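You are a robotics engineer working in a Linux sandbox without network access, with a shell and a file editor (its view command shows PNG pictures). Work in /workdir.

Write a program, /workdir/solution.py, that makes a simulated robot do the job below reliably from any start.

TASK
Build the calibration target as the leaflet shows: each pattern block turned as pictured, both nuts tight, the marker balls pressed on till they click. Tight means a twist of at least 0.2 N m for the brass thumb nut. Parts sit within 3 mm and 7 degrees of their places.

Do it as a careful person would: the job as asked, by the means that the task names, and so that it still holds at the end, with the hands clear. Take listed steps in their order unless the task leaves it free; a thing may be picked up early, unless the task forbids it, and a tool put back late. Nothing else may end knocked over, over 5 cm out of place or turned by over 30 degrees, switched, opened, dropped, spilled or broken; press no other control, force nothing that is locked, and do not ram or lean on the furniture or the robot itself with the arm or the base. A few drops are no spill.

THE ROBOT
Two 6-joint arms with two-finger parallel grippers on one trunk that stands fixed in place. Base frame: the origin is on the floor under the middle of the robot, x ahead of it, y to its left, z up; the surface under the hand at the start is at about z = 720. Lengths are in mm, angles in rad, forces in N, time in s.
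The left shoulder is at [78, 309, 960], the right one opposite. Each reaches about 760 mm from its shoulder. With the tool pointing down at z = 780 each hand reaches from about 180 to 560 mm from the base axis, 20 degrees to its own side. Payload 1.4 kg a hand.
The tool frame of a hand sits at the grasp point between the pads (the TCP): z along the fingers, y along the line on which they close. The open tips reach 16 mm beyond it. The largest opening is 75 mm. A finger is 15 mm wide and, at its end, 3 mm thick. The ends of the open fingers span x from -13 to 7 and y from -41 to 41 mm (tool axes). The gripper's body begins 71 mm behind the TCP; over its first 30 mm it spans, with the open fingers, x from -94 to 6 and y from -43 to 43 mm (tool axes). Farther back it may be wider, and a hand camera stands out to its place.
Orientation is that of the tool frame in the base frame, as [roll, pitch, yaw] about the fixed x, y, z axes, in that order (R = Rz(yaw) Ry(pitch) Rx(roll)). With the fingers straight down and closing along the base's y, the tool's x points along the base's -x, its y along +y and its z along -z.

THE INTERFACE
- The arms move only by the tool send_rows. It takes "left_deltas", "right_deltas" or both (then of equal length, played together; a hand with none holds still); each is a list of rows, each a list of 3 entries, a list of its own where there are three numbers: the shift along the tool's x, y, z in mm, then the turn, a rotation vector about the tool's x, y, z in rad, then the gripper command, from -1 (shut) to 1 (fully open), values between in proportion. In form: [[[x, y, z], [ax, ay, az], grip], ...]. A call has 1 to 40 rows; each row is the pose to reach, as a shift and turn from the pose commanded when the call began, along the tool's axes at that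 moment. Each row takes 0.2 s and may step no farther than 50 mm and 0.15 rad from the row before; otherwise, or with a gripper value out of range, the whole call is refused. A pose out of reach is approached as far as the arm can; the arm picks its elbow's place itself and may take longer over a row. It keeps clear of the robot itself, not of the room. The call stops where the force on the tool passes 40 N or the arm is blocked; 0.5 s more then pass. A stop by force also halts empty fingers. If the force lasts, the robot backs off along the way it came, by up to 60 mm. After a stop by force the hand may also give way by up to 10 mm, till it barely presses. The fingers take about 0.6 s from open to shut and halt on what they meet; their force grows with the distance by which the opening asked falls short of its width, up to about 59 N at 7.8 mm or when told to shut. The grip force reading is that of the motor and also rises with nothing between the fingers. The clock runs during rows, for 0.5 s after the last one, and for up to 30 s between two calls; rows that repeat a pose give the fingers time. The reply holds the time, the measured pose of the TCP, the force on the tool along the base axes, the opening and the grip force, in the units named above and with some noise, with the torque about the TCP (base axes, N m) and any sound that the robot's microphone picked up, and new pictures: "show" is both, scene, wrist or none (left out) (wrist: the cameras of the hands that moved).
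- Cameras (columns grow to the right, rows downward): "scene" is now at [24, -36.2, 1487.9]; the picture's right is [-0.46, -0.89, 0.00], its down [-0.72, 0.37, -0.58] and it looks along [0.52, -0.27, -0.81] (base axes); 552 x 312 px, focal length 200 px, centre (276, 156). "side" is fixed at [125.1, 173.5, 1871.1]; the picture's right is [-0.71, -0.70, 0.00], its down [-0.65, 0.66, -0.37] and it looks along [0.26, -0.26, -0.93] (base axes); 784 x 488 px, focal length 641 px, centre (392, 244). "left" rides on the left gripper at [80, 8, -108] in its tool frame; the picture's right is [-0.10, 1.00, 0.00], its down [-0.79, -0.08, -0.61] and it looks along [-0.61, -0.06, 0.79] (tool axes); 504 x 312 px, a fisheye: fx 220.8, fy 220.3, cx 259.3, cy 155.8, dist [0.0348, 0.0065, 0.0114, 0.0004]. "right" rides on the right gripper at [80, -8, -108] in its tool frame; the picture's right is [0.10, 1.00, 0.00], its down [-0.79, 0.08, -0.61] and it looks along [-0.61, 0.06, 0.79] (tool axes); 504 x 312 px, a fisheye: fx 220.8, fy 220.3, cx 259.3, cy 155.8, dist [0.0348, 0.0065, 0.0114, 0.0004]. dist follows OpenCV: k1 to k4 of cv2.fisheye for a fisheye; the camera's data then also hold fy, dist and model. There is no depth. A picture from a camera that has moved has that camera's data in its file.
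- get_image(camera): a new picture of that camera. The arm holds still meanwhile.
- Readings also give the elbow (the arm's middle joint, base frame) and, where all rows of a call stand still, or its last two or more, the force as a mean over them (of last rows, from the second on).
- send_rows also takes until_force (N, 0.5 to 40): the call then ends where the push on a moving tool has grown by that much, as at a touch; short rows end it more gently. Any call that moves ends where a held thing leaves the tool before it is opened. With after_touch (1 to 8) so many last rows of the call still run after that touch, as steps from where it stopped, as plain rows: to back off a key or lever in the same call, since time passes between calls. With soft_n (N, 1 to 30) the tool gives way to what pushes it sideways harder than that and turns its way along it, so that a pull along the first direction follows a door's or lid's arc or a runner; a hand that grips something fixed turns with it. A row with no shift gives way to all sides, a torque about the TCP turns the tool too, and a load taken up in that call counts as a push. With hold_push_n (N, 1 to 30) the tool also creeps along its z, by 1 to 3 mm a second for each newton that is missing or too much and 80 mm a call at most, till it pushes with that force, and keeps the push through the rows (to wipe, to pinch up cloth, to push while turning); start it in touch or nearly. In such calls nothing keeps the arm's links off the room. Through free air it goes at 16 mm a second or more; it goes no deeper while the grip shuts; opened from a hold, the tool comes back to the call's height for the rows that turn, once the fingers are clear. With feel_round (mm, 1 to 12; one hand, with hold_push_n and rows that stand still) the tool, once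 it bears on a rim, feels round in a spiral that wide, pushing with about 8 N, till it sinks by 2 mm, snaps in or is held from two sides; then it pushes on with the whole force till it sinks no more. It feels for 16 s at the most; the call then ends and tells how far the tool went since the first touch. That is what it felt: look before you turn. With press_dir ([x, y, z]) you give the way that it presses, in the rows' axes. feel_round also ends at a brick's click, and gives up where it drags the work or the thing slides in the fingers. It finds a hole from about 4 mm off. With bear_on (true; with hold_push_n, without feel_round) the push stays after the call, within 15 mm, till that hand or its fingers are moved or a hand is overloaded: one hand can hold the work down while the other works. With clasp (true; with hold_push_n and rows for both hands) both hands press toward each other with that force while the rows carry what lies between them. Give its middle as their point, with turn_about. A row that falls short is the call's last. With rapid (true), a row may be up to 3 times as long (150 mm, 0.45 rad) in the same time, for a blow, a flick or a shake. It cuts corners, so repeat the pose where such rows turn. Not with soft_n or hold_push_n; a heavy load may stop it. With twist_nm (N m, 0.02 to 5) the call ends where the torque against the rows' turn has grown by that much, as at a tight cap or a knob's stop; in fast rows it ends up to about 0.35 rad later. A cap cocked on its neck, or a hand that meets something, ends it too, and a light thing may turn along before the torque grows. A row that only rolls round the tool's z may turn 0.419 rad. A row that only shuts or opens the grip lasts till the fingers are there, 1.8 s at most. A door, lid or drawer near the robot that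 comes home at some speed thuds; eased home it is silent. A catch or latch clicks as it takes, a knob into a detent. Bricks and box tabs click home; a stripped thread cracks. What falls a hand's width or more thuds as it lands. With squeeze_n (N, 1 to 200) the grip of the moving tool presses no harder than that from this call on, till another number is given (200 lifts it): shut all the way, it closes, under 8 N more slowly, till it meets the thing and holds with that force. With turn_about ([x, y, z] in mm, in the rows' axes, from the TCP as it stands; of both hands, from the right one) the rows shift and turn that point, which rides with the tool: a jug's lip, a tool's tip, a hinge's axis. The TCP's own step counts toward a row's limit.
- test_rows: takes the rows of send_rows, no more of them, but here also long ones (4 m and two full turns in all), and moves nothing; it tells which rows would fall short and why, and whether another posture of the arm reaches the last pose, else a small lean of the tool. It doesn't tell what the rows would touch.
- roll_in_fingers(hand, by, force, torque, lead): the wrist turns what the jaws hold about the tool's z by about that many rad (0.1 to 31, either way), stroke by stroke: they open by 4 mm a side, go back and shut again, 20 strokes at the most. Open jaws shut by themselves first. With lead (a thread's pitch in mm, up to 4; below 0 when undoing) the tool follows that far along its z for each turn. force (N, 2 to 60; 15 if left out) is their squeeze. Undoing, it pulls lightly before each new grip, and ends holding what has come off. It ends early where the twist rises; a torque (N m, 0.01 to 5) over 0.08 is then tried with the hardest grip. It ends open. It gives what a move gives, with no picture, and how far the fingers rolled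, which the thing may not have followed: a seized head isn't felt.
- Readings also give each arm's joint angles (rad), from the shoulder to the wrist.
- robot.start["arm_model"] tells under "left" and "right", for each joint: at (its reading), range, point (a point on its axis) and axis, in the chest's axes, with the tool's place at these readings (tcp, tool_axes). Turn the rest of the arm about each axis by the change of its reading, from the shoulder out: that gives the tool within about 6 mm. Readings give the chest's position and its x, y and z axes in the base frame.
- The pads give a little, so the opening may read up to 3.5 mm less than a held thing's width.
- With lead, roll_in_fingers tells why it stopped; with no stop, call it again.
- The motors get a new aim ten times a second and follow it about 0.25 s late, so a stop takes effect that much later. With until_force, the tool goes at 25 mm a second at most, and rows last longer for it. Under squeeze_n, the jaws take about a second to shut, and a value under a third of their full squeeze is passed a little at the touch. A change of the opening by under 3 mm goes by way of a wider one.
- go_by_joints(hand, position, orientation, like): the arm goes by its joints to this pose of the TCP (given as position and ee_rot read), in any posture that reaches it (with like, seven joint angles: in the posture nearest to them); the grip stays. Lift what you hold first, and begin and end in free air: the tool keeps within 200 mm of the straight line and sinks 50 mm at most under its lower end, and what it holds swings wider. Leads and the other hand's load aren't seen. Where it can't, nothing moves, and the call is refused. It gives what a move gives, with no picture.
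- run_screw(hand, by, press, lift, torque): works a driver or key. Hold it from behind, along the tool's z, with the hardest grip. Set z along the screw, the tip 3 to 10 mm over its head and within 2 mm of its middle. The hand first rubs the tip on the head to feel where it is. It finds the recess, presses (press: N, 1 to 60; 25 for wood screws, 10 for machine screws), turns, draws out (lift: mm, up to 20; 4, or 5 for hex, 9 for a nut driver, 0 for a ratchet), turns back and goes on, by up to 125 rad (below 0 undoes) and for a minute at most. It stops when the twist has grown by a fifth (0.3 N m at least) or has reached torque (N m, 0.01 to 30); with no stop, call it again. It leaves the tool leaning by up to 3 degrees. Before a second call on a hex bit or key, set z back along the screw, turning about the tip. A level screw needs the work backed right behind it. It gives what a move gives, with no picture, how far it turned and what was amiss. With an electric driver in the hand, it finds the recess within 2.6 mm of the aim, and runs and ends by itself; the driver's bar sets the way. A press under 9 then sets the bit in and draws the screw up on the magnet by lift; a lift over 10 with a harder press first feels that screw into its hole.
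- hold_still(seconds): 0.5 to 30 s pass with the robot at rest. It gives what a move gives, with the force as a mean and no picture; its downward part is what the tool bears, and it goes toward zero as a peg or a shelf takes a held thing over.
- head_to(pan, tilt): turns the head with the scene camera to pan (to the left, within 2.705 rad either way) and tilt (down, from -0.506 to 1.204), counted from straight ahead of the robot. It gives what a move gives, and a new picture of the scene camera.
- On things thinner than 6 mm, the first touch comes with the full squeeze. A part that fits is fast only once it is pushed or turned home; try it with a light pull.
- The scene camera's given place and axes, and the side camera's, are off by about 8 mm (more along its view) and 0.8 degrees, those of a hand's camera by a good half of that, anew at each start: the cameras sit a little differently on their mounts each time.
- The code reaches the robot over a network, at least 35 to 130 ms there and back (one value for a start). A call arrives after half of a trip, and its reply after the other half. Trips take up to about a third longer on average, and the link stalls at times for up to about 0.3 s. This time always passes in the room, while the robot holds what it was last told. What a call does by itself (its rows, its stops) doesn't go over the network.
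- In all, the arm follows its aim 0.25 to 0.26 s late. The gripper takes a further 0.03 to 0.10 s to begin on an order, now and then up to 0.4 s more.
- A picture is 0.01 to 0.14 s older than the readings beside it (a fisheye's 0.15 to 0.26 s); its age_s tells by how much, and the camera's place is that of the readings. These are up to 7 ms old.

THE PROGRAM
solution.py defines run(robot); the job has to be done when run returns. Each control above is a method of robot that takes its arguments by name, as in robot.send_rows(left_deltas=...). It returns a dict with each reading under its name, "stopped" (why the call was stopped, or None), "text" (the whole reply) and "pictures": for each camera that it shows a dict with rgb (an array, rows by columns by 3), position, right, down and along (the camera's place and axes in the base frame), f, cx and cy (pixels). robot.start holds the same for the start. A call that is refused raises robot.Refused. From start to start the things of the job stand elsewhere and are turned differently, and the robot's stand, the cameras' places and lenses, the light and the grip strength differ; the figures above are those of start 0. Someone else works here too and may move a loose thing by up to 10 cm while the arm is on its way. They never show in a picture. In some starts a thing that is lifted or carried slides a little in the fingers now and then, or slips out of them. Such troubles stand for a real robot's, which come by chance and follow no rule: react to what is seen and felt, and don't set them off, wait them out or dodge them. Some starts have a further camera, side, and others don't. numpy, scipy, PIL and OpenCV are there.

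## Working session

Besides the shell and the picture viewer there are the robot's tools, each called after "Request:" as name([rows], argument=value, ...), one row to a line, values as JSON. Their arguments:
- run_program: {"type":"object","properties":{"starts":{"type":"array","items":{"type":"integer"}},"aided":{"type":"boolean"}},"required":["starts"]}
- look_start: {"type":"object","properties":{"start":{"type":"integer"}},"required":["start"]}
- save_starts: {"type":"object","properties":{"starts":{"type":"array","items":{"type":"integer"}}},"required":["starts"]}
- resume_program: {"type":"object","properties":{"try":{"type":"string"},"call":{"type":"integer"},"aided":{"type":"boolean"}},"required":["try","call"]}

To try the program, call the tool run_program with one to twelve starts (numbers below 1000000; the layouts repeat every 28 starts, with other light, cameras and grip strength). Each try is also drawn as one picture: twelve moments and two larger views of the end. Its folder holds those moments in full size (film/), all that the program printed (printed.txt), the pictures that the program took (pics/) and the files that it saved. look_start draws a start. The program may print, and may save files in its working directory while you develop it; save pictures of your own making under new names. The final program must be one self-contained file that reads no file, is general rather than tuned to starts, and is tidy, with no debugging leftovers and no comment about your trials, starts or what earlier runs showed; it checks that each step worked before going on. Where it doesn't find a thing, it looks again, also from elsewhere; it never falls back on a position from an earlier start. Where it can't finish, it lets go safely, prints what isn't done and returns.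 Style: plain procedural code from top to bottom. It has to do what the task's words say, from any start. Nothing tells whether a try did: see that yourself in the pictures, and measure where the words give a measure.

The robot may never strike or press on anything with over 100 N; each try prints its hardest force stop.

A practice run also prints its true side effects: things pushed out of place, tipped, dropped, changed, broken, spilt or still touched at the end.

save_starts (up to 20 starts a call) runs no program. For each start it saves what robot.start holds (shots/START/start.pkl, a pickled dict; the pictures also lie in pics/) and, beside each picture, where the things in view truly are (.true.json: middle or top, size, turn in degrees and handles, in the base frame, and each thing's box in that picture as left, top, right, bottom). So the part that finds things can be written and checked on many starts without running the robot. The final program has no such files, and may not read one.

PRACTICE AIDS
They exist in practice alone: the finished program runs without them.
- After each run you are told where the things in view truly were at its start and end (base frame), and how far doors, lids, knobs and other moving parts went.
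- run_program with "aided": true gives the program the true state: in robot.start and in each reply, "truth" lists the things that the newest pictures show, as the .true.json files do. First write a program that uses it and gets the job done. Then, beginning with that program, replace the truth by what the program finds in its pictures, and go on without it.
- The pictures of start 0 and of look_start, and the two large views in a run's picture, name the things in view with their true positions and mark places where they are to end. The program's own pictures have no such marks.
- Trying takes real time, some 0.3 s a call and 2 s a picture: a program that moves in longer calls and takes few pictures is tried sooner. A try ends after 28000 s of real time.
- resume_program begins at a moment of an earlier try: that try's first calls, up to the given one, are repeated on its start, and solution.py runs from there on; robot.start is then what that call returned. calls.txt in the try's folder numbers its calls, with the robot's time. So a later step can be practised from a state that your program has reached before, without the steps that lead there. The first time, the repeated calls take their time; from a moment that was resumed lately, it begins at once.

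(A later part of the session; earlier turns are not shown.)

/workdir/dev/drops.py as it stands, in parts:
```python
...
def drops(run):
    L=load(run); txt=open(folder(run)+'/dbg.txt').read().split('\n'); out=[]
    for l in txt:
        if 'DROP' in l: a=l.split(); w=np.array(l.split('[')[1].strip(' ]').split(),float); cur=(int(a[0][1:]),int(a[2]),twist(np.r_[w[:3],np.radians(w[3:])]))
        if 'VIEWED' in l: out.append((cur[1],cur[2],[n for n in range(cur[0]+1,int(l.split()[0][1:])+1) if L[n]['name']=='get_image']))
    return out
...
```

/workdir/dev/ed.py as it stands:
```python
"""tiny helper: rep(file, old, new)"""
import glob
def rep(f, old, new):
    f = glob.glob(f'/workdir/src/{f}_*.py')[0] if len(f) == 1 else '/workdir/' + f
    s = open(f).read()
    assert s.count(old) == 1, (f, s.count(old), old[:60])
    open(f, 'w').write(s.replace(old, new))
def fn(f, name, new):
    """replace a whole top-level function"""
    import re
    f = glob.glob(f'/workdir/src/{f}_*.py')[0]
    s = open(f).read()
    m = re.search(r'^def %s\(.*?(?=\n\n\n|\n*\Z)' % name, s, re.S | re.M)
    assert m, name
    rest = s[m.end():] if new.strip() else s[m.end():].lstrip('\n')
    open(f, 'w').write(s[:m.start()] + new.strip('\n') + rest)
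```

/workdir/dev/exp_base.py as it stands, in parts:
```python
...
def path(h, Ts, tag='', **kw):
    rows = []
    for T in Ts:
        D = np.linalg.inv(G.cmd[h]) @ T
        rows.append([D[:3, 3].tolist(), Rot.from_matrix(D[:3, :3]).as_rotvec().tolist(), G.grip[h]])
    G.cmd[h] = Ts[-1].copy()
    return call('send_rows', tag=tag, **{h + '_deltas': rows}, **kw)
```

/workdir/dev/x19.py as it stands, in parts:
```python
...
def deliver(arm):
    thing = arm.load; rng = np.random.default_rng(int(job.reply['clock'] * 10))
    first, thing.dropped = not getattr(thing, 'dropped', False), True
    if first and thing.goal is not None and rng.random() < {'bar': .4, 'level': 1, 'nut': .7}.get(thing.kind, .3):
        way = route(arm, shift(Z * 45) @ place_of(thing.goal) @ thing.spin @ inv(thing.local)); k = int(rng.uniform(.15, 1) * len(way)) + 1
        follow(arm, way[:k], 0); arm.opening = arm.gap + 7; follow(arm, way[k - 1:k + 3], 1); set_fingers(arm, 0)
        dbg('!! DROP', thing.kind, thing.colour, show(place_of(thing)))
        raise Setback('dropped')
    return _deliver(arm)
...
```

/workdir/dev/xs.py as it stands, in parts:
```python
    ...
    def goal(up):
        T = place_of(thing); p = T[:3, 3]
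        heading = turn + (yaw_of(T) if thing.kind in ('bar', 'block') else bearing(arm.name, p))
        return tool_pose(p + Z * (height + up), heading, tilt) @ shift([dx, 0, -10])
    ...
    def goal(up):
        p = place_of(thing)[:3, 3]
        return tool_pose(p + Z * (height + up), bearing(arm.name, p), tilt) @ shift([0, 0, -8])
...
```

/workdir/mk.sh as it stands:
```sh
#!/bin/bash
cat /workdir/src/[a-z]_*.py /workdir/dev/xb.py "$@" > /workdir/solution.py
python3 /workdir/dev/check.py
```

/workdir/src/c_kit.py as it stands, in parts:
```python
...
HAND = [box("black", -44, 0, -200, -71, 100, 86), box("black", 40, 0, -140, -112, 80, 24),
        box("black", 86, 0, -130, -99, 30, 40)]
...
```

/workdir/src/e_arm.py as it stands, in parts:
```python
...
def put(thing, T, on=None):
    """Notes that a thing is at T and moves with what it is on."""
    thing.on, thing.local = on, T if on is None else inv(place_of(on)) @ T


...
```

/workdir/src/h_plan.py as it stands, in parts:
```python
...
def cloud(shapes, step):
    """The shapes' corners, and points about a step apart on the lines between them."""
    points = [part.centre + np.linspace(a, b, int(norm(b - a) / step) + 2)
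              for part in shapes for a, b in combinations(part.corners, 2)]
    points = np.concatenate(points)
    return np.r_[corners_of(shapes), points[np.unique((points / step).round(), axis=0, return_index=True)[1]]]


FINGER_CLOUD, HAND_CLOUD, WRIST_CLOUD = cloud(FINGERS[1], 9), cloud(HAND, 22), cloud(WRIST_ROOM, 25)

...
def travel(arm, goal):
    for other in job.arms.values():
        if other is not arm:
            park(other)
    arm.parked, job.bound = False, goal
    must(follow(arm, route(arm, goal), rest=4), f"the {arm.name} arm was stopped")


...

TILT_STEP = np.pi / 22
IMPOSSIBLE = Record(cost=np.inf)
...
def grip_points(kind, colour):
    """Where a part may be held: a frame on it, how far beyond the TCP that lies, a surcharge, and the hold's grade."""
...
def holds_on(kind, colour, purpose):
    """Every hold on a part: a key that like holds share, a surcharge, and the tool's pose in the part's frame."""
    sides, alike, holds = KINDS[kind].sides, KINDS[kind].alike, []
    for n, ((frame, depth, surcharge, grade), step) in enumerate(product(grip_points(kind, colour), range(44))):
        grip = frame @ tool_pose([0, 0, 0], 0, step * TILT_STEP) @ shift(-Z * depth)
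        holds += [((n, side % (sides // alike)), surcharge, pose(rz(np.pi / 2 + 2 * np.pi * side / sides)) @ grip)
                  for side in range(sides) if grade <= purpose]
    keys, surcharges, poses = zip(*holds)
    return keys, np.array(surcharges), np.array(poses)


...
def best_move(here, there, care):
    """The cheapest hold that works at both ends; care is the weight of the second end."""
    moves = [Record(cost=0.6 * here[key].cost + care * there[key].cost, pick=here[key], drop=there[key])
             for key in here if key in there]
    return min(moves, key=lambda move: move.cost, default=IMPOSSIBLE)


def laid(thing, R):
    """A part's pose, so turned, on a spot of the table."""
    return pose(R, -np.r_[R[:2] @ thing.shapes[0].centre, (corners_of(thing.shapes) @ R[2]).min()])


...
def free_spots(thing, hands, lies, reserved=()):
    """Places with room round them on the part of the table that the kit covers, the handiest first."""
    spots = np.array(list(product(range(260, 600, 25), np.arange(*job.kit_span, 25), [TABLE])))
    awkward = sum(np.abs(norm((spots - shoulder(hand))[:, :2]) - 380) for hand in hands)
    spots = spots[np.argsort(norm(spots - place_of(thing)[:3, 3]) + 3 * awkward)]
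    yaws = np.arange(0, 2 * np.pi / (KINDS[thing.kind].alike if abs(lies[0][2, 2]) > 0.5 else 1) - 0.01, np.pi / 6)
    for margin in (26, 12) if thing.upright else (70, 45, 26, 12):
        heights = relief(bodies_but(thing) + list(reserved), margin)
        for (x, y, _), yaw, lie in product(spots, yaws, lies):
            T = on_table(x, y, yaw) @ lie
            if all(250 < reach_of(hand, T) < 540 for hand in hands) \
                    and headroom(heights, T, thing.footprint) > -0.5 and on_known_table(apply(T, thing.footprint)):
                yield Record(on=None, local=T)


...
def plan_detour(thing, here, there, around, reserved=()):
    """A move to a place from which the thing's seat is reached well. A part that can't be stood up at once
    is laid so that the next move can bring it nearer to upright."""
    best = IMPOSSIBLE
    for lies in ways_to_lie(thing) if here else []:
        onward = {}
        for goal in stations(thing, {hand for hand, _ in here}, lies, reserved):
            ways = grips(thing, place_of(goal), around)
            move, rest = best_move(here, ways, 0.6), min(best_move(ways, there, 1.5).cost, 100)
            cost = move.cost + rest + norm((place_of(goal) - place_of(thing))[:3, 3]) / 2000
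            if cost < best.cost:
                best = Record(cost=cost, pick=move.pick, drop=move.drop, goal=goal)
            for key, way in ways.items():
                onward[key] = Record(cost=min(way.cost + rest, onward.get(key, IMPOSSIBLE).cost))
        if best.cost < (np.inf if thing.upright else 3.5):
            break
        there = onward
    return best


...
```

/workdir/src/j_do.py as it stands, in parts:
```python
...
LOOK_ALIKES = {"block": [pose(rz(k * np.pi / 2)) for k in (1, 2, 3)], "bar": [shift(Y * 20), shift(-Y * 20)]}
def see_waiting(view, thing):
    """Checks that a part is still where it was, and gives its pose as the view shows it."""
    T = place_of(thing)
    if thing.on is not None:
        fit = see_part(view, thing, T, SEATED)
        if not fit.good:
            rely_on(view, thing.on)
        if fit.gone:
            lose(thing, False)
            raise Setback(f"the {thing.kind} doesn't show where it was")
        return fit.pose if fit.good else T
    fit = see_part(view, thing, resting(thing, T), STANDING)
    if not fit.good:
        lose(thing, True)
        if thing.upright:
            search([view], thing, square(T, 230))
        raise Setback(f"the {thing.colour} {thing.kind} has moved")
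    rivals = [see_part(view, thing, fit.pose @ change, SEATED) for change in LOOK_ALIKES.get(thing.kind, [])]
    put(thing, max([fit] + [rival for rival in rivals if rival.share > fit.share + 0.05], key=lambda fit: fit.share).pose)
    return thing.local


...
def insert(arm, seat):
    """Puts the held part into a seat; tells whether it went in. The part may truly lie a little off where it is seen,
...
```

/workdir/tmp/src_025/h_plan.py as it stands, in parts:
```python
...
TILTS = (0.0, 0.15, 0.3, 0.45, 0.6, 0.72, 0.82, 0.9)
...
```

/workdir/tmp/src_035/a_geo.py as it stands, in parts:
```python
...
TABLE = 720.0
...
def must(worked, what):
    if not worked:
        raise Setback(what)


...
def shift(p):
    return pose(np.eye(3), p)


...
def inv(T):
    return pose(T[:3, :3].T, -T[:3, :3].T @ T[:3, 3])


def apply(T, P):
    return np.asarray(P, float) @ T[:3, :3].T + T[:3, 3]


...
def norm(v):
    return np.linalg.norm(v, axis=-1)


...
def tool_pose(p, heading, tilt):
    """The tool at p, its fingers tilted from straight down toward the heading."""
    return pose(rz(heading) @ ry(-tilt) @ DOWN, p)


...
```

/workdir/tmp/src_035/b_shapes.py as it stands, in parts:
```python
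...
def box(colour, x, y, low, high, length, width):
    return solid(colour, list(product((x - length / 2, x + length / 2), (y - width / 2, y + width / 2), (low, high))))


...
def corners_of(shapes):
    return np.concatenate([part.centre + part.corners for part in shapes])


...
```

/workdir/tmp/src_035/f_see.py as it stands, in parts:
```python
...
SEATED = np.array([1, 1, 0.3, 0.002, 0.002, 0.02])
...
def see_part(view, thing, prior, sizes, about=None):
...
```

```bash
cd /workdir && cat src/c_kit.py src/e_arm.py src/i_survey.py
```

```text
# ---------------------------------------------------------------- the kit, as the leaflet shows it

DECK = 14.0
PATTERNS = {"green": "111100100", "white": "010010111", "orange": "111100111",
            "purple": "001111001", "yellow": "001011111"}
POCKETS = [(-58.0, 92.0 - 46 * k) for k in range(5)]
SOCKETS = [("blue", 44.0, 104.0), ("red", 66.0, 60.0), ("black", 46.0, 16.0),
           ("red", 42.0, -66.0), ("blue", 66.0, -106.0)]
RING = (62.0, -28.0)
STUDS = [(-8.0, 88.0), (-8.0, -88.0)]
STUD_TOP = 40.0
SHAFT = {"black": 105.0, "blue": 80.0, "red": 55.0}
PIN = 7.0
RACK_PITCH, RACK_ROW, RACK_TOP = 53.0, 32.0, 10.0

# width: across the grip; grip: the height at which it is held; sides: ways to grip it, seen from above;
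# alike: turns in which it looks the same; lever: how far out a wrong turn tells;
# rim: how far above its seat it enters; catch: from how far aside it does so;
# rest: how far above its seat it comes to rest by itself.
KINDS = {
    "bar": Record(width=22.0, grip=11.5, sides=2, alike=2, lever=88.0, rim=26.0, catch=1.8, rest=0.0),
    "nut": Record(width=24.5, grip=13.0, sides=24, alike=24, lever=0.0, rim=12.5, catch=1.0, rest=5.0),
    "block": Record(width=31.5, grip=21.0, sides=4, alike=1, lever=16.0, rim=8.0, catch=1.1, rest=0.0),
    "level": Record(width=25.5, grip=16.5, sides=24, alike=24, lever=0.0, rim=7.5, catch=1.0, rest=0.7),
    "post": Record(width=12.0, grip=43.0, sides=24, alike=24, lever=0.0, rim=21.0, catch=1.6, rest=0.0),
    "ball": Record(width=21.0, grip=18.0, sides=24, alike=24, lever=0.0, rim=7.0, catch=1.6, rest=0.0),
}


def leaflet_steps():
    """Every part's seat on the plate, in the leaflet's order. Posts go in toward the rack, balls from low to high."""
    rack = apply(inv(place_of(job.plate)), place_of(job.rack)[:3, 3])
    far_first = sorted(SOCKETS, key=lambda socket: -norm(rack[:2] - socket[1:]))
    low_first = sorted(far_first, key=lambda socket: SHAFT[socket[0]])
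    seats = [("bar", "white", STUDS[0][0], 0, 0)] + [("nut", "brass", x, y, 14) for x, y in STUDS]
    seats += [("block", colour, x, y, 0) for colour, (x, y) in zip(PATTERNS, POCKETS)] + [("level", "lime", *RING, 0)]
    seats += [("post", colour, x, y, 0) for colour, x, y in far_first]
    seats += [("ball", "pearl", x, y, SHAFT[colour]) for colour, x, y in low_first]
    return [Record(kind=kind, colour=colour, on=job.plate, local=shift([x, y, DECK + z]), part=None,
                   filled=False, done=False)
            for kind, colour, x, y, z in seats]


def plate_shapes():
    shapes = [box("plate", 0, 0, 0, DECK, 170, 250), tube("black", *RING, DECK, DECK + 6, 34, 27.3)]
    for (x, y), s in product(POCKETS, (-18, 18)):
        shapes += [box("black", x + s, y, DECK, DECK + 8, 3, 39), box("black", x, y + s, DECK, DECK + 8, 33, 3)]
    shapes += [tube("black", x, y, DECK, DECK + 21, 21, 12.8) for _, x, y in SOCKETS]
    return shapes + [tube("plate", x, y, DECK, STUD_TOP, 6) for x, y in STUDS]


def rack_shapes():
    holders = [tube("wood", RACK_ROW, k * RACK_PITCH, RACK_TOP, RACK_TOP + 17, 23) for k in range(-2, 3)]
    return [box("wood", 0, 0, 0, RACK_TOP, 114, 260)] + holders


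def part_shapes(kind, colour):
    if kind == "bar":
        stripes = [box("black", 0, 20 * k, 14, 14.2, 16, 10) for k in range(-3, 4)]
        holes = [tube("black", 0, y, 14, 14.02, 7.4) for _, y in STUDS]
        return [box(colour, 0, 0, 0, 14, 22, 204)] + stripes + holes
    if kind == "block":
        cells = [box("black", (1 - k // 3) * 7.8, (1 - k % 3) * 7.8, 24, 24.2, 7.81, 7.81)
                 for k in range(9) if PATTERNS[colour][k] == "1"]
        return [box(colour, 0, 0, 0, 24, 31.4, 31.4)] + cells
    if kind == "nut":
        return [tube(colour, 0, 0, 4.3, 14.5, 24.8), tube(colour, 0, 0, 0, 4.3, 14), tube("black", 0, 0, -0.02, 14.52, 6.6)]
    if kind == "level":
        return [tube(colour, 0, 0, 0, 16, 25.5)]
    if kind == "post":
        return [tube(colour, 0, 0, 0, SHAFT[colour], 11.4), tube("plate", 0, 0, SHAFT[colour], SHAFT[colour] + PIN, 4.5)]
    return [sphere(colour, 0, 0, 18, 22), tube("black", 0, 0, 0, 10.5, 15.5)]


def finger_shapes(side):
    """One finger, in the tool's axes from the middle of its pad."""
    tip = [(-7.2, 0, 14.7), (-7.2, 2.6, 14.7), (4.7, 0, 17.5), (6, 0, 16.7), (6, 2.6, 16.7)]
    knuckle = [(6, 0, -10.6), (6, 7.5, -10.6), (-28.7, 0.8, -10.6), (-28.7, 7.5, -10.6)]
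    root = [(6, 25.9, -55.5), (6, 2.5, -68), (6, 26, -68), (-77, 2.5, -68), (-77, 26, -68)]
    return [solid("black", np.array(corners) * [1, side, 1]) for corners in (tip + knuckle, knuckle + root)]


# The bubble and the hole: height, facing, diameter of the plain face round them, and brightness against that face.
END_MARKS = {"level": [(16.5, 1, 18, 1.36)], "nut": [(14.5, 1, 12, 0.6), (0, -1, 12, 0.6)]}
FINGERS = {side: finger_shapes(side) for side in (-1, 1)}
LEAFLET = [box("white", 132 + high / 4, 0, 0, high, 280, 440) for high in range(20, 321, 20)]
HAND = [box("black", -44, 0, -200, -71, 100, 86), box("black", 40, 0, -140, -112, 80, 24),
        box("black", 86, 0, -130, -99, 30, 40)]
WRIST_ROOM = [tube("black", 0, 0, -35, -34, 170)]


def finger_bodies(T, gap):
    return [(T @ shift(Y * side * gap / 2), shapes) for side, shapes in FINGERS.items()]


# ---------------------------------------------------------------- where the hands truly are

CAMERA_MOUNT = {"left": [80.2, 7.73, -107.3, -0.4965, -0.547, 1.6014],
                "right": [79.47, -8.01, -106.97, -0.5337, -0.4834, 1.4151]}
ARM_ERRORS = [0.015, 0.02, 0.03, 0.05, 0.05, 0.05, 0.02, 0.02, 0.03, 2, 2, 2, 0.01, 0.01, 0.01]
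SLOT = {"left": slice(0, 15), "right": slice(15, 30), "plate": slice(30, 33), "rack": slice(33, 36)}
ARM_BOARD = box("black", 0, 0, 850, 895, 360, 850)
JOINT_PLAY = np.array([0.004, 0.001, 0.001, 0.002, 0.003, 0.003])
JOINT_LAG = np.array([0.004, 0.011, 0.006, 0.005, 0.0055, 0.005])
JOINT_STIFFNESS = np.array([80e3, 80e3, 80e3, 10e3, 10e3, 10e3])


def true_pose(hand, q, errors):
    """The tool's pose at joint readings q, given the joints' offsets, their sag and the tool's own offset."""
    e = errors[SLOT[hand]]
    wrist = np.sin(q[1] + q[2] + q[3])
    elbow = np.sin(q[1] + q[2] - FOREARM_BEND) + 0.3 * wrist
    sag = np.r_[0, e[6:9] * [(elbow + 1.6 * np.sin(q[1])) / 2, elbow, wrist], 0, 0]
    return forward(hand, q + e[:6] + sag) @ twist(e[9:])


def joints_for(arm, T):
    """The joint readings at which the tool truly is at T."""
    goal = backward(arm.name, T)
    q = goal.copy()
    if room_to_move(goal) > 0:
        for _ in range(2):
            q += goal - backward(arm.name, true_pose(arm.name, q, job.errors))
    return q


def reachable_joints(arm, T):
    return np.clip(joints_for(arm, T), JOINT_LOW + 0.04, JOINT_HIGH - 0.04)


def place_of(thing):
    return thing.local if thing.on is None else place_of(thing.on) @ thing.local


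def put(thing, T, on=None):
    """Notes that a thing is at T and moves with what it is on."""
    thing.on, thing.local = on, T if on is None else inv(place_of(on)) @ T


def take_readings(reply):
    job.reply = reply
    for arm in job.arms.values():
        R = Rotation.from_euler("xyz", reply[arm.name + "_ee_rot"]).as_matrix()
        arm.joints = backward(arm.name, pose(R, reply[arm.name + "_position"]))
        arm.local = true_pose(arm.name, arm.joints, job.errors)
        arm.gap = reply[arm.name + "_finger_gap"]


def listen(reply):
    job.sounds += str(reply.get("heard") or "")
    return reply


def set_up(robot):
    job.robot, job.things, job.keep_off = robot, [], [(np.eye(4), [ARM_BOARD])]
    job.seats, job.astray, job.mishaps, job.sounds, job.pulls = [], [], [], "", 0
    job.errors, job.doubt = np.zeros(36), np.diag(np.r_[ARM_ERRORS, ARM_ERRORS, np.zeros(6)] ** 2)
    job.arms = {hand: Record(name=hand, on=None, mount=twist(CAMERA_MOUNT[hand]), opening=75.0,
                             load=None, parked=False, in_step=True, lead=np.zeros(6)) for hand in SIDE}
    take_readings(robot.start)
    for arm in job.arms.values():
        arm.command = forward(arm.name, arm.joints)


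# ---------------------------------------------------------------- moving

def between(A, B, share):
    turn = untwist(inv(A) @ B)
    return A @ twist(turn * share)


def relax(arm):
    """After a call that ended early, makes the measured pose the commanded one."""
    reply, arm.command = job.reply, forward(arm.name, arm.joints)
    try:
        take_readings(job.robot.go_by_joints(hand=arm.name, position=list(reply[arm.name + "_position"]),
                                             orientation=list(reply[arm.name + "_ee_rot"]),
                                             like=list(reply[arm.name + "_joint angles"])))
        arm.in_step = True
    except job.robot.Refused:
        arm.in_step = False
    dbg('RELAX', arm.in_step, show(inv(arm.command) @ forward(arm.name, arm.joints)))


def send(arm, commands, **options):
    """Plays commanded poses as rows of a fifth of a second; too long a step is split up."""
    poses, last = [], arm.command
    for T in commands:
        step = untwist(inv(last) @ T)
        n = int(max(norm(step[:3]) / 48, norm(step[3:]) / 0.14)) + 1
        poses += [between(last, T, (k + 1) / n) for k in range(n)]
        last = T
    for first in range(0, len(poses), 40):
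        steps = [untwist(inv(arm.command) @ T) for T in poses[first:first + 40]]
        rows = [[v[:3].tolist(), v[3:].tolist(), arm.opening / 37.5 - 1] for v in steps]
        take_readings(listen(job.robot.send_rows(**{arm.name + "_deltas": rows}, **options)))
        arm.command = poses[first:first + 40][-1]
        if job.reply["stopped"] or "out of reach" in job.reply["text"]:
            relax(arm)
            return False
    if not arm.in_step:
        relax(arm)
    return True


def follow(arm, postures, rest=3):
    """Runs through postures, leading each joint by the angle that its friction holds it back."""
    rows, anchor = [], arm.joints.copy()
    for q in postures:
        moved = np.abs(q - anchor) > 0.0007
        arm.lead = np.where(moved, np.sign(q - anchor), arm.lead)
        anchor = np.where(moved, q, anchor)
        rows.append(forward(arm.name, q + arm.lead * JOINT_LAG))
    return send(arm, rows + rows[-1:] * rest)


def line(arm, A, B, step):
    """Postures for a straight move, about a step apart."""
    way = untwist(inv(A) @ B)
    n = int(max(norm(way[:3]), 300 * norm(way[3:])) / step) + 1
    return [reachable_joints(arm, between(A, B, (k + 1) / n)) for k in range(n)]


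def glide(arm, T, step=10.0, rest=3):
    must(follow(arm, line(arm, arm.local, T, step), rest), f"the {arm.name} hand was stopped")


def come_down(arm, T):
    """Lowers the tool to T while it rights itself a little, so that each joint always arrives from the same side."""
    lean = twist(np.r_[0, 0, 0, rz(bearing(arm.name, T[:3, 3])) @ X * 0.04])
    above = pose((lean @ T)[:3, :3], T[:3, 3] + Z * 20)
    must(follow(arm, line(arm, arm.local, above, 6) + line(arm, above, T, 3.5)), f"the {arm.name} hand was stopped")


def give(arm, q, force):
    """By how much the command must lead the soft joints for the tool to press with a force."""
    return slopes(lambda x: true_pose(arm.name, x, job.errors)[:3, 3], q).T @ force / JOINT_STIFFNESS


def nudge(arm, way, push=0.0):
    """A small move that keeps the command's lead over the joints, and adds so much to the push straight down."""
    T = forward(arm.name, backward(arm.name, shift(way) @ arm.command) + give(arm, arm.joints, -Z * push))
    shares = np.linspace(0, 1, int(norm((T - arm.command)[:3, 3]) / 2) + 2)[1:]
    must(send(arm, [between(arm.command, T, share) for share in shares] + [T] * 3), f"the {arm.name} hand was stopped")


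def ease(arm):
    """Stops pressing."""
    send(arm, [forward(arm.name, arm.joints)])


def set_fingers(arm, opening, **options):
    arm.opening = float(np.clip(opening, 0, 75))
    send(arm, [arm.command], **options)




# ---------------------------------------------------------------- finding the kit

TOUR = [(220, 940, -0.1, 0, 0), (420, 910, -0.1, 0, 0.15), (430, 900, 0.2, 0.9, 0.15), (540, 900, 0.4, 0.8, 0.5),
        (520, 900, 0.5, 0, 0.5), (510, 900, 0.6, -0.9, 0.4), (400, 900, 0.5, 0, 0.1), (280, 910, 0.7, 0, 0)]
SECOND_TOUR = [(240, 920, 0.5, 0.7, -0.1), (400, 920, 0.7, 0, 0.15), (500, 920, 0.2, -0.2, 0.4),
               (480, 920, -0.15, 0.3, 0.3), (330, 920, -0.2, 0, 0)]


def tour(stations):
    """Views from both hands at a row of lookouts."""
    views = []
    for arm, station in product(job.arms.values(), stations):
        travel(arm, lookout(arm, *station))
        views.append(look(arm))
    return views


def head_view(pan, tilt):
    for arm in job.arms.values():
        park(arm)
    return make_view(job.robot.head_to(pan=pan, tilt=tilt)["pictures"]["scene"])


def find_landmark(thing, overviews, views):
    """Picks out the plate or rack in the overviews and confirms it in the hands' views, which calibrates the arms."""
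    before = job.errors.copy(), job.doubt.copy(), thing.local
    for _, T in candidates(overviews, thing.shapes, np.radians(range(-90, 90, 5)))[:3]:
        note_landmark(thing, T, *((12, 0.03) if thing is job.plate else (20, 0.06)))
        order = sorted(views, key=lambda view: -len(visible_edges(locate(view), T, thing.shapes, []).P))[:12]
        missed = [view for view in order if not see_landmark(view, thing)]
        missed = [view for view in missed if not see_landmark(view, thing)]
        if len(order) - len(missed) >= (5 if thing is job.plate else 3):
            note_landmark(thing, on_table(*job.errors[SLOT[thing.kind]]), 0, 0)
            return True
        job.errors, job.doubt, thing.local = before[0].copy(), before[1].copy(), before[2]
    return False


def regain(thing, overview=None, views=None):
    """Finds the plate or rack wherever it lies."""
    overview, views = overview or head_view(0.0, 1.05), views or tour(TOUR)
    if not (find_landmark(thing, [overview], views) or find_landmark(thing, [head_view(0.3, 0.85)], views)
            or find_landmark(thing, views, views)):
        raise Setback(f"the {thing.kind} isn't to be found")


def find_leaflet(views):
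    """The foot of the leaflet that stands behind the plate: the straight edge at which the grey table turns white."""
    along, rise, weights = np.arange(-450, 451, 10), 0, 0.5
    feet = [place_of(job.plate) @ pose(rz(yaw), X * x) for x in range(90, 240, 3) for yaw in np.arange(-0.4, 0.4, 0.01)]
    spots = np.array([apply(T, [[[x, y, 0] for y in along] for x in (-20, -6, 6)]) for T in feet])
    for view in nearest_views(views, place_of(job.plate) @ shift(X * 160), 6):
        uv = project(view, apply(inv(view.pose), spots))
        light, weight = sample(view.image.min(-1), uv), sample(unhidden(view), uv).min(1)
        rise += weight * np.clip((light[:, 2] - light[:, :2].max(1).clip(100)) / 20, 0, 1)
        weights += weight
    score = cv2.blur(rise / weights, (43, 1), borderType=cv2.BORDER_CONSTANT)
    k, j = np.unravel_index(score.argmax(), score.shape)
    return feet[k] @ shift(Y * along[j])


def read_rack(views):
    """Notes the balls in the rack and which post stands in which holder."""
    slots = [place_of(job.rack) @ shift([0, k * RACK_PITCH, RACK_TOP]) for k in range(-2, 3)]
    posts = [new_thing("post", colour) for colour, _, _ in SOCKETS]
    match = np.zeros((len(slots), len(posts)))
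    for (i, slot), (j, post) in product(enumerate(slots), enumerate(posts)):
        T = slot @ shift(X * RACK_ROW)
        match[i, j] = sum(see_part(view, post, T, SEATED).share for view in nearest_views(views, T @ shift(Z * 40), 4))
    dbg('rack', (match * 10).round().tolist())
    for i, j in zip(*linear_sum_assignment(-match)):
        put(posts[j], slots[i] @ shift(X * RACK_ROW), job.rack)
        put(new_thing("ball", "pearl"), slots[i] @ shift(-X * RACK_ROW), job.rack)


def find_kit():
    """Finds the plate, the rack and the loose parts."""
    overview, views = head_view(0.0, 1.05), tour(TOUR)
    for arm in job.arms.values():
        calibrate_mount(arm, [view for view in views if view.arm is arm][1:7:2])
    job.plate, job.rack = new_thing("plate", "plate"), new_thing("rack", "wood")
    for thing in (job.plate, job.rack):
        regain(thing, overview, views)
    views = [locate(view) for view in views]
    job.keep_off.append((find_leaflet(views), LEAFLET))
    read_rack(views)
    seats = [seat for seat in leaflet_steps() if seat.kind not in ("post", "ball")]
    seats.sort(key=lambda seat: (["bar", "block", "level", "nut"].index(seat.kind), seat.colour == "white"))
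    missing = [thing for thing in [new_thing(seat.kind, seat.colour) for seat in seats] if not search(views, thing)]
    if missing:
        views = tour(SECOND_TOUR)
        for thing in missing:
            search(views, thing)
    covered = np.concatenate([apply(T, corners_of(shapes)) for T, shapes in bodies_but()])
    job.kit_span = covered[:, 1].min(), covered[:, 1].max()


def close_views(p):
    """Slanting views of a place from nearby and from several sides."""
    arm = min(job.arms.values(), key=lambda arm: reach_of(arm.name, shift(p)))
    arm.opening, heights, views = 75.0, relief(bodies_but(), 18), []
    for turn in (-1.3, 0, 1.3):
        tools = [tool_pose([*p[:2], TABLE + 20], bearing(arm.name, p) + turn * share, tilt)
                 @ shift(-arm.mount[:3, 3] - ry(-0.38) @ Z * distance)
                 for share, distance, tilt in product((1, 0.6, 0.3), (190, 230, 280, 330), (0.4, 0.2, 0.6, 0))]
        clear = (T for T in tools if strain(arm, T) < 3 and headroom(heights, T, np.r_[finger_cloud(75), HAND_CLOUD]) > 30)
        for tool in islice(clear, 1):
            travel(arm, tool)
            views.append(look_round(arm))
            see_neighbours(views[-1], shift(p))
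    return views


def lose(thing, upright):
    """Notes that a part isn't where it was, and whether it can be trusted to be still upright."""
    thing.last, thing.on, thing.local, thing.upright = place_of(thing), None, None, thing.upright and upright


def search_near(thing):
    """Looks for a lost part round its last place. One that may have tumbled is viewed again where it has got to."""
    p = apply(thing.last, thing.shapes[0].centre)
    views = close_views(p)
    if thing.upright and views and search(views, thing, square(thing.last, 200)):
        return True
    if not search_fallen(views, thing, p, 160):
        return False
    found = apply(thing.local, thing.shapes[0].centre)
    if norm((found - p)[:2]) < 40:
        return True
    lose(thing, False)
    return search_fallen((close_views(found) + views)[:4], thing, found, 30)


def search_table(thing, stations):
    views = tour(stations)
    if not (search(views, thing) or search_fallen(views, thing, [450, 0], 600)):
        return False
    if not thing.upright or lean_of(thing.local) > 0.3:
        lose(thing, False)
        if not search_near(thing):
            put(thing, thing.last)
    return True


def find_again(seat):
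    """Looks for a part that has gone: first round the place where it was last, then over the whole table.
    It may have dropped into its seat."""
    thing, kind = seat.part, KINDS[seat.kind]
    must(thing.last is not None and search_near(thing) or search_table(thing, SECOND_TOUR) or search_table(thing, TOUR),
         f"the {thing.colour} {thing.kind} isn't to be found")
    local, middle = inv(place_of(seat)) @ thing.local, thing.shapes[0].centre
    thing.upright = lean_of(local) < 0.3
    way = apply(local, middle) - middle
    off = norm(way - Z * np.clip(way[2], 0, kind.rest)) + 12 * lean_of(local)
    dbg('FOUND', thing.kind, show(thing.local), 'off', round(off, 1))
    if off < 4.5 and abs(wrap(kind.alike * yaw_of(local))) < 0.2 * kind.alike:
        put(thing, place_of(seat), job.plate)
        seat.filled = thing.kind != "ball" or clicked()


def clicked():
    """Whether the last that was heard of a ball is that it snapped on."""
    return job.sounds.rfind("snap") > job.sounds.rfind("pop")
```

```bash
cd /workdir && cp -r src tmp/src_036b && export OMP_NUM_THREADS=1 OPENBLAS_NUM_THREADS=1 && python3 - <<'E'
import sys; sys.path.insert(0,'dev')
from ed import *
rep('j','''    rivals = [see_part(view, thing, fit.pose @ change, SEATED) for change in LOOK_ALIKES.get(thing.kind, [])]
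    put(thing, max([fit] + [rival for rival in rivals if rival.share > fit.share + 0.05], key=lambda fit: fit.share).pose)
    return thing.local
''','''    rivals = [see_part(view, thing, fit.pose @ change, SEATED) for change in LOOK_ALIKES.get(thing.kind, []) if thing.upright]
    best = max([fit] + [rival for rival in rivals if rival.share > fit.share + 0.05], key=lambda fit: fit.share)
    put(thing, best.pose)
    must(best is fit and norm((fit.pose - T)[:3, 3]) < 25, f"the {thing.colour} {thing.kind} lies otherwise than thought")
    return thing.local
''')
rep('c','''WRIST_ROOM = [''','''HEEL_ROOM = [box("black", -88, 0, -71, -45, 24, 86)]
WRIST_ROOM = [''')
rep('h','cloud(HAND, 22)','cloud(HAND + HEEL_ROOM, 22)')
rep('h','range(260, 600, 25)','range(285, 600, 25)')
E
cat src/f_see.py; cat dev/dry2.py; grep -n "HAND\b" src/*.py
```

```text
# ---------------------------------------------------------------- looking

def look(arm):
    view = make_view(listen(job.robot.get_image(camera=arm.name))["pictures"][arm.name])
    view.arm, view.joints, view.gap = arm, arm.joints, arm.gap
    return locate(view)


def locate(view):
    """Gives a hand's view its pose, as the arm's errors are now estimated."""
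    view.pose = true_pose(view.arm.name, view.joints, job.errors) @ view.arm.mount
    view.fingers = finger_bodies(inv(view.arm.mount), view.gap)
    return view


def bodies_but(*left_out):
    return [(place_of(t), t.shapes) for t in job.things
            if t.local is not None and not any(t is other for other in left_out)]


def calibrate_mount(arm, views):
    """Finds the camera's place on the hand from the outlines of the open fingers."""
    shapes = [part for side in FINGERS for part in moved_shapes(FINGERS[side], Y * side * arm.gap / 2)]
    nominal = twist(CAMERA_MOUNT[arm.name])
    views = [Record(**{**vars(view), "pose": nominal, "fingers": []}) for view in views]
    fit = fit_body(views, np.eye(4), shapes, [], np.diag([4, 4, 4, 0.005, 0.005, 0.005]) ** 2, (18, 12, 8, 5, 3, 2, 2))
    arm.mount = inv(fit.pose) @ nominal


def sighting(view, thing, errors, play=0.0):
    """The plate's or rack's pose in a camera's frame, as the estimated errors have it."""
    camera = true_pose(view.arm.name, view.joints + play, errors) @ view.arm.mount
    return inv(camera) @ on_table(*errors[SLOT[thing.kind]])


def sighting_doubt(view, thing, seen):
    """A sighting's miss, its Jacobian by the estimated errors, and its covariance from the joints' play."""
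    H = slopes(lambda e: untwist(inv(seen) @ sighting(view, thing, e)), job.errors)
    G = slopes(lambda play: untwist(inv(seen) @ sighting(view, thing, job.errors, play)), np.zeros(6)) * JOINT_PLAY
    return untwist(inv(seen) @ sighting(view, thing, job.errors)), H, G @ G.T + np.diag([0.3] * 3 + [0.001] * 3) ** 2


def loosen(thing, distance, turn):
    """Allows for the plate or rack having moved."""
    slot = SLOT[thing.kind]
    job.doubt[slot, slot] += np.diag([distance, distance, turn]) ** 2


def learn_from(view, thing, fit):
    """Kalman update of the arm's errors and the landmark's place."""
    seen = inv(view.pose) @ fit.pose
    miss, H, noise = sighting_doubt(view, thing, seen)
    total = H @ job.doubt @ H.T + noise + 2 * np.linalg.inv(fit.info + 1e-6 * np.eye(6))
    gain = job.doubt @ H.T @ np.linalg.inv(total)
    job.errors = job.errors - gain @ miss
    job.doubt = job.doubt - gain @ total @ gain.T
    take_readings(job.reply)
    fit.pose = locate(view).pose @ seen


def best_fit(view, prior, shapes, others, spread):
    """Fits a body from as many first guesses as the prior's spread calls for."""
    span = np.sqrt(np.trace(spread[:3, :3])) / norm((prior - view.pose)[:3, 3]) * view.focal[0]
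    starts = likely_starts(view, prior, shapes, others, int(min(span, 60)), 4) if span > 9 else []
    return max((fit_body([view], prior, shapes, others, spread, start=T) for T in [prior] + starts),
               key=lambda fit: fit.count * fit.share)


def see_landmark(view, thing, learn=True, slack=0.0):
    """Fits the plate, or the rack with what stands in it, near where it is expected, give or take the slack.
    Tells whether it is there, or None if too little of it would show."""
    seen = sighting(view, thing, job.errors)
    _, H, noise = sighting_doubt(view, thing, seen)
    spread = 4 * (H @ job.doubt @ H.T + noise) + np.diag(slack * np.array([1, 1, 0.3, 0.001, 0.001, 0.005])) ** 2
    riders = [t for t in job.things if t.on is thing and thing.kind == "rack"]
    shapes = thing.shapes + [part for t in riders for part in moved_shapes(t.shapes, t.local[:3, 3])]
    fit = best_fit(view, locate(view).pose @ seen, shapes, bodies_but(thing, *riders), spread)
    dbg('   ', thing.kind, '%.2f/%d' % (fit.share, fit.count), show(fit.pose), slack or '')
    if fit.share < 0.63 or fit.count < 60:
        return False if fit.sought > 100 else None
    if learn:
        loosen(thing, slack, slack / 200)
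        learn_from(view, thing, fit)
    put(thing, fit.pose)
    return True


def note_landmark(thing, T, distance, turn):
    job.errors[SLOT[thing.kind]] = [*T[:2, 3], yaw_of(T)]
    loosen(thing, distance, turn)
    put(thing, on_table(*job.errors[SLOT[thing.kind]]))


def new_thing(kind, colour):
    shapes = {"plate": plate_shapes, "rack": rack_shapes}[kind]() if kind in SLOT else part_shapes(kind, colour)
    job.things.append(Record(kind=kind, colour=colour, shapes=shapes, footprint=cloud(shapes[:1], 12),
                             on=None, local=None, last=None, upright=True))
    return job.things[-1]


# How far a part may be from where it is expected: shifts along, then turns about two level axes and the vertical.
STANDING = np.array([6, 6, 2, 0.006, 0.006, 0.12])
SEATED = np.array([1, 1, 0.3, 0.002, 0.002, 0.02])
GRIPPED = np.array([1.5, 1, 1.5, 0.01, 0.01, 0.05])
RESTING = np.array([0.4, 0.4, 3, 0.03, 0.03, 0.02])
HELD = np.array([0.6, 1, 1, 0.02, 0.012, 0.02])
SLID = np.array([2, 1, 4, 0.02, 0.1, 0.03])
HELD_OUT = np.array([8, 8, 8, 0.04, 0.04, 0.04])
FALLEN = np.array([3, 3, 3, 0.1, 0.1, 0.1])


def see_part(view, thing, prior, sizes, about=None):
    about = shift(prior[:3, 3]) if about is None else about
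    fit = best_fit(view, prior, thing.shapes, bodies_but(thing), spread_about(about, prior, sizes))
    dbg('   ', thing.kind, '%.2f/%d' % (fit.share, fit.count), show(inv(about) @ fit.pose @ inv(prior) @ about))
    fit.good, fit.gone = fit.share > 0.5 and fit.count > 12, fit.share < 0.3 and fit.sought > 20
    return fit


"""dry2.py LAYOUT seed : planner on tumbled parts"""
__name__='x'; exec(open('dev/dry.py').read())
s=int(sys.argv[1]); rng=np.random.default_rng(int(sys.argv[2])); world(s); seats=job.seats=leaflet_steps(); W=work_place(seats); now=place_of(job.plate)
for seat in seats:
    t=seat.part
    if any(t is o for o in in_the_way(now,W)):
        ar=surroundings(t); m=plan_detour(t,grips(t,place_of(t),ar),grips(t,W@seat.local,surroundings(*job.things),True),ar,[swept(now,W,14)])
        if m.cost<np.inf: put(t,m.goal.local)
put(job.plate,W)
for seat in seats:
    t=seat.part; c=t.shapes[0].centre; pts=cloud(t.shapes,4)
    if t.kind!='bar' and (len(sys.argv)<4 or t.kind in sys.argv[3:]):
      for lies in ways_to_lie(t)[1:]:
        H=relief(bodies_but(t),1); t0=time.time()
        for _ in range(3000):
            p=place_of(seat)[:2,3]+rng.normal(0,45,2); T=on_table(*p,rng.uniform(0,6.28))@lies[rng.integers(len(lies))]; T=shift(-Z*headroom(H,T,pts))@T
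            if apply(T,pts)[:,2].min()<TABLE+(23 if t.kind=='block' else 15): break
        put(t,T); t.upright=False; out=[t.kind,I(apply(inv(W)@T,c)),'lean',round(np.degrees(lean_of(T))),':']
        for k in range(6):
            m=plan_move(t,seat)
            if m.cost==np.inf: out.append('FAIL'); break
            out.append(f'{m.pick.arm.name[0]}{tl(place_of(t)@m.pick.grip)}/{tl(place_of(m.goal)@m.drop.grip)}({m.cost:.1f})')
            if m.goal is seat: break
            put(t,place_of(m.goal),m.goal.on); t.upright=lean_of(place_of(t))<.3; out.append(f'@{I(place_of(t)[:2,3])} {np.degrees(lean_of(place_of(t))):.0f}')
        print(*out,f'[{time.time()-t0:.0f}s]',flush=True)
    put(t,place_of(seat),job.plate); seat.filled=True
src/c_kit.py:87:HAND = [box("black", -44, 0, -200, -71, 100, 86), box("black", 40, 0, -140, -112, 80, 24),
src/h_plan.py:37:FINGER_CLOUD, HAND_CLOUD, WRIST_CLOUD = cloud(FINGERS[1], 9), cloud(HAND + HEEL_ROOM, 22), cloud(WRIST_ROOM, 25)
```

```bash
cd /workdir && export OMP_NUM_THREADS=1 OPENBLAS_NUM_THREADS=1 && cat dev/dry.py && ./mk.sh && (python3 dev/dry.py 2 9 19 > tmp/dry_a.txt 2>&1 & python3 dev/dry.py 23 26 5 > tmp/dry_b.txt 2>&1; wait); cat tmp/dry_a.txt tmp/dry_b.txt | cut -c1-900
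```

```text
exec(open('dev/lib.py').read())
def world(s):
    set_up(Record(start=pickle.load(open(f'shots/{s}/start.pkl','rb')))); P,K,tr=lay[s]
    job.plate=new_thing('plate','plate'); note_landmark(job.plate,P,0,0); job.rack=new_thing('rack','wood'); note_landmark(job.rack,K,0,0)
    job.keep_off.append((P@leaflets[s%28],LEAFLET))
    for k,c in enumerate(["black", "blue", "blue", "red", "red"]):
        put(new_thing('post',c),K@shift([RACK_ROW,(k-2)*RACK_PITCH,RACK_TOP]),job.rack); put(new_thing('ball','pearl'),K@shift([-RACK_ROW,(k-2)*RACK_PITCH,RACK_TOP]),job.rack)
    for t in tr:
        c = t['name'].split()[0]; T = on_table(*t['centre'][:2], np.radians(t['yaw'] + 90))
        k=('block',c) if 'block' in t['name'] else {'striped':('bar','white'),'round':('level','lime'),'brass':('nut','brass')}.get(c)
        if k: put(new_thing(*k),T)
    ys=np.concatenate([apply(place_of(t),t.footprint)[:,1] for t in job.things]); job.kit_span=ys.min(),ys.max()
def tl(T): return round(np.degrees(np.arccos(-T[2,2])))
def tl(T): return round(np.degrees(np.arctan2(-T[2,0],-T[2,2])))
if __name__=='__main__':
  for s in [int(a) for a in sys.argv[1:]]:
    t0=time.time(); world(s); seats=job.seats=leaflet_steps(); W=work_place(seats); now=place_of(job.plate); way=swept(now,W)
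    out=[f'{s}: {lay[s][0][0,3]:.0f},{lay[s][0][1,3]:.0f}->{W[0,3]:.0f},{W[1,3]:.0f}']
    for seat in seats:
        t=seat.part
        if any(t is o for o in in_the_way(now,W)):
            ar=surroundings(t); m=plan_detour(t,grips(t,place_of(t),ar),grips(t,W@seat.local,surroundings(*job.things),True),ar,[swept(now,W,14)])
            out.append(f'{t.kind[:2]}{m.cost:.0f}')
            if m.cost<np.inf: put(t,m.goal.local)
    put(job.plate,W); out.append('|')
    for seat in seats:
        t=seat.part
        for k in range(4):
            m=plan_move(t,seat)
            if t.on is None and min(reach_of(h,place_of(t)) for h in SIDE)>480 and (m.cost==np.inf or m.pick.cost>1.4):
                r=plan_rake(t)
                if r.cost<(np.inf if m.cost==np.inf else -.5):
                    q=joints_for(r.arm,place_of(t)@r.grip); out.append(f'RAKE{t.kind}({r.cost:.1f},{norm(r.way):.0f},t{np.arccos(-(place_of(t)@r.grip)[2,2]):.1f},q{np.round(q,1)})'); put(t,shift(r.way)@place_of(t)); continue
            if m.cost==np.inf: out.append('FAIL'+t.kind); break
            tilt=tl(place_of(t)@m.pick.grip)
            if m.goal is not seat or m.cost>1.5 or not 0<=tilt<40: out.append(f'{t.kind[:2]}{tilt}'+('' if m.goal is seat else '>')+(f'({m.cost:.1f})' if m.cost>1.5 else ''))
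            if m.goal is seat: break
            put(t,place_of(m.goal),m.goal.on)
        put(t,place_of(seat),job.plate); seat.filled=True
        if t.kind=='nut':
            a,f,l=widest_stroke(seat)
            if f-l<2.5: out.append(f'[{f-l:.1f}]')
    print(*out,round(time.time()-t0),flush=True)
unused ['finger_shapes', 'os', 'sys']
attributes never set {'uniform', 'choice', 'keep', 'default_rng'}
2: 562,78->425,15 ba0 bl0 bl0 | bl49> ba41 61
9: 638,20->425,0 bl0 bl0 | RAKEnut(-0.6,120,t1.2,q[-0.1  1.5  0.7 -0.3  0.5  1.8]) nu41> bl33> RAKEblock(-2.4,120,t1.1,q[ 0.   1.3  1.2 -0.4 -0.3 -1.7]) bl33> RAKElevel(-2.8,120,t1.1,q[ 0.2  1.3  1.1 -0.4  0.1  1.6]) po41 ba41 65
19: 620,-102->425,-60 ba0 bl0 le0 | RAKEnut(-2.8,120,t1.1,q[-0.3  1.4  1.  -0.3 -0.1 -1.6]) nu49> bl25> po25> po41 ba41 72
23: 632,-4->425,-15 ba0 bl0 | bl33> RAKEblock(-2.3,120,t1.1,q[ 0.2  1.3  1.2 -0.4  0.3  1.7]) bl33> bl49> po41 ba41 72
26: 548,-58->425,-45 nu0 bl0 bl0 le0 | po41 51
5: 590,-98->425,-60 ba0 nu0 bl0 | bl41> po25> po41 61
```

```bash
cd /workdir && export OMP_NUM_THREADS=1 OPENBLAS_NUM_THREADS=1 && (timeout 560 python3 dev/dry2.py 2 1 nut block level > tmp/dry_a.txt 2>&1 & timeout 560 python3 dev/dry2.py 26 2 nut level post ball > tmp/dry_b.txt 2>&1; wait); cat tmp/dry_a.txt tmp/dry_b.txt | cut -c1-300
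```

```text
nut 8 125 26 lean 90 : l8/8(100.3) @280 176 90 l16/16(100.0) @280 176 90 l16/16(100.0) @280 176 90 l16/16(100.0) @280 176 90 l16/16(100.0) @280 176 90 l16/16(100.0) @280 176 90 [384s]
nut -118 169 12 lean 90 : l16/16(100.1) @290 108 90 l16/16(100.0) @290 108 90 l16/16(100.0) @290 108 90 l16/16(100.0) @290 108 90 l16/16(100.0) @290 108 90 l16/16(100.0) @290 108 90 [476s]
```

```bash
cd /workdir && export OMP_NUM_THREADS=1 OPENBLAS_NUM_THREADS=1 && pgrep -fa dry2; python3 - <<'E'
import sys; sys.path.insert(0,'dev')
from ed import *
rep('h','''    for n, ((frame, depth, surcharge, grade), step) in enumerate(product(grip_points(kind, colour), range(44))):
''','''    for (n, (frame, depth, surcharge, grade)), step in product(enumerate(grip_points(kind, colour)), range(TILTS)):
''')
rep('h','''        grip = frame @ tool_pose([0, 0, 0], 0, step * TILT_STEP) @ shift(-Z * depth)
        holds += [((n, side % (sides // alike)), surcharge,''','''        grip = frame @ tool_pose([0, 0, 0], 0, 2 * np.pi * step / TILTS) @ shift(-Z * depth)
        holds += [((n, side % (sides // alike), step), surcharge,''')
rep('h','TILT_STEP = np.pi / 22','TILTS = 44')
rep('h','''def laid(thing, R):''','''def aslant(ways):
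    """The ways to put a part down if it may lean by up to two steps, from where it drops flat."""
    wider = {}
    for ((hand, (n, side, step)), way), off in product(ways.items(), range(-2, 3)):
        key, cost = (hand, (n, side, (step + off) % TILTS)), way.cost + 0.1 * off ** 2
        if cost < wider.get(key, IMPOSSIBLE).cost:
            wider[key] = Record(cost=cost, grip=way.grip)
    return wider


def laid(thing, R):''')
rep('h','''            move, rest = best_move(here, ways, 0.6), min(best_move(ways, there, 1.5).cost, 100)
''','''            move = best_move(here, ways if thing.upright or goal.on else aslant(ways), 0.6)
            rest = min(best_move(ways, there, 1.5).cost, 100)
''')
rep('j','''    thing = arm.load
    travel(arm, shift(Z * 40) @ T @ inv(thing.local))
''','''    thing = arm.load
    T = shift(Z * (TABLE - apply(T, corners_of(thing.shapes))[:, 2].min())) @ T
    travel(arm, shift(Z * 40) @ T @ inv(thing.local))
''')
E
grep -n "TILT_STEP" src/*.py; ./mk.sh && (timeout 500 python3 dev/dry2.py 2 1 nut block level > tmp/dry_a.txt 2>&1 & timeout 500 python3 dev/dry2.py 26 2 nut level post ball > tmp/dry_b.txt 2>&1; wait); cat tmp/dry_a.txt tmp/dry_b.txt | cut -c1-300
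```

```text
unused ['finger_shapes', 'os', 'sys']
attributes never set {'uniform', 'default_rng', 'choice', 'keep'}
nut 8 125 26 lean 90 : l41/-33(1.4) @285 167 0 l16/16(0.1) [8s]
nut -67 129 19 lean 180 : l16/16(101.9) @310 142 180 l16/16(101.8) @310 142 180 l16/16(101.8) @310 142 180 l16/16(101.8) @310 142 180 l16/16(101.8) @310 142 180 l16/16(101.8) @310 142 180 [387s]
nut 19 -86 26 lean 90 : FAIL [1s]
nut -118 169 12 lean 90 : l49/-25(1.3) @285 191 0 l16/16(0.1) [7s]
```

```bash
cd /workdir && export OMP_NUM_THREADS=1 OPENBLAS_NUM_THREADS=1 && python3 - <<'E'
import sys; sys.path.insert(0,'dev')
from ed import *
rep('h','''            move = best_move(here, ways if thing.upright or goal.on else aslant(ways), 0.6)
            rest = min(best_move(ways, there, 1.5).cost, 100)
''','''            drops = ways if thing.upright or goal.on else aslant(ways)
            move, rest = best_move(here, drops, 0.6), min(best_move(ways, there, 1.5).cost, 100)
''')
rep('h','''            for key, way in ways.items():
                onward''','''            for key, way in drops.items():
                onward''')
E
sed -i 's/for k in range(6):/for k in range(5):/; s/if m.cost==np.inf: out.append(.FAIL.); break/if m.cost>99: out.append(f"FAIL{m.cost:.0f}"); break/' dev/dry2.py
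./mk.sh && (timeout 550 python3 dev/dry2.py 2 1 nut block level > tmp/dry_a.txt 2>&1 & timeout 550 python3 dev/dry2.py 26 2 nut level post ball > tmp/dry_b.txt 2>&1; wait); cat tmp/dry_a.txt tmp/dry_b.txt | cut -c1-300
```

```text
unused ['finger_shapes', 'os', 'sys']
attributes never set {'choice', 'uniform', 'keep', 'default_rng'}
nut 8 125 26 lean 90 : l41/-33(1.4) @285 167 0 l16/16(0.1) [9s]
nut -67 129 19 lean 180 : l41/-33(4.6) @285 183 90 l49/-25(1.1) @285 117 0 l16/16(0.1) [68s]
nut 19 -86 26 lean 90 : FAILinf [0s]
nut -130 -173 5 lean 180 : r49/-25(4.9) @510 -317 90 r-33/41(1.2) @510 -308 0 r16/16(0.1) [76s]
block -77 102 38 lean 90 : l16/16(1.9) @285 180 90 l-25/49(1.3) @285 67 0 l8/8(0.3) [25s]
block -81 18 34 lean 180 : r49/-25(4.8) @510 -320 90 r-33/49(1.4) @510 -333 0 r25/25(0.3) [29s]
block -53 -9 38 lean 90 : l-25/49(1.3) @285 42 0 l16/16(0.1) [8s]
block -61 3 34 lean 180 : r57/-16(4.7) @285 -146 90 r-25/49(1.3) @410 -333 0 r16/16(0.3) [33s]
block -54 2 38 lean 90 : l-25/49(1.1) @285 42 0 l16/16(0.1) [10s]
block -106 41 26 lean 180 : r41/-33(5.6) @435 -345 90 r41/-33(1.4) @410 -333 0 r16/16(0.2) [32s]
block -114 -60 16 lean 90 : r0/0(1.9) @279 -147 90 r-25/49(1.1) @410 -333 0 r16/16(0.1) [26s]
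block -46 -90 34 lean 180 : r49/-25(3.9) @285 -170 90 r-33/49(1.1) @285 -158 0 r16/16(0.2) [30s]
block -49 -113 38 lean 90 : l41/-33(1.9) @560 267 0 l25/25(0.3) [8s]
block -132 -81 12 lean 180 : r49/-25(4.3) @285 -170 90 r-33/49(1.1) @435 -208 0 r16/16(0.1) [26s]
level 73 12 27 lean 90 : l41/-33(1.7) @285 167 0 r25/25(0.3) [6s]
level 97 -19 22 lean 180 : r49/-25(4.8) @435 -250 90 r-25/49(1.2) @435 -258 0 r25/25(0.2) [70s]
nut -118 169 12 lean 90 : l49/-25(1.3) @285 191 0 l16/16(0.1) [9s]
nut -23 123 19 lean 180 : l49/-25(4.7) @335 325 90 l-25/49(1.1) @335 316 0 l16/16(0.1) [85s]
nut -23 -124 26 lean 90 : r-33/41(2.1) @335 -234 0 r16/16(0.1) [8s]
nut -2 -128 19 lean 180 : r49/-25(4.4) @310 -300 90 r-33/41(1.1) @360 -309 0 r16/16(0.1) [83s]
level 17 7 27 lean 90 : l33/33(2.4) @285 174 90 l-33/41(1.2) @285 116 0 r25/25(0.2) [27s]
level 100 -22 8 lean 180 : r25/25(9.7) @360 -259 180 r49/-25(4.7) @435 -317 90 r-33/41(1.2) @435 -309 0 r25/25(0.2) [150s]
post 99 -97 20 lean 90 : r16/16(8.1) @460 -244 90 r49/-41(3.5) [32s]
post 8 -115 20 lean 90 : FAILinf [15s]
post 100 19 20 lean 90 : r33/33(8.3) @512 -259 90 r49/-41(3.5) [51s]
post 146 76 6 lean 90 : l33/33(8.8) @285 -37 90 l49/-41(3.6) @469 59 0 l25/25(0.4) [50s]
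```

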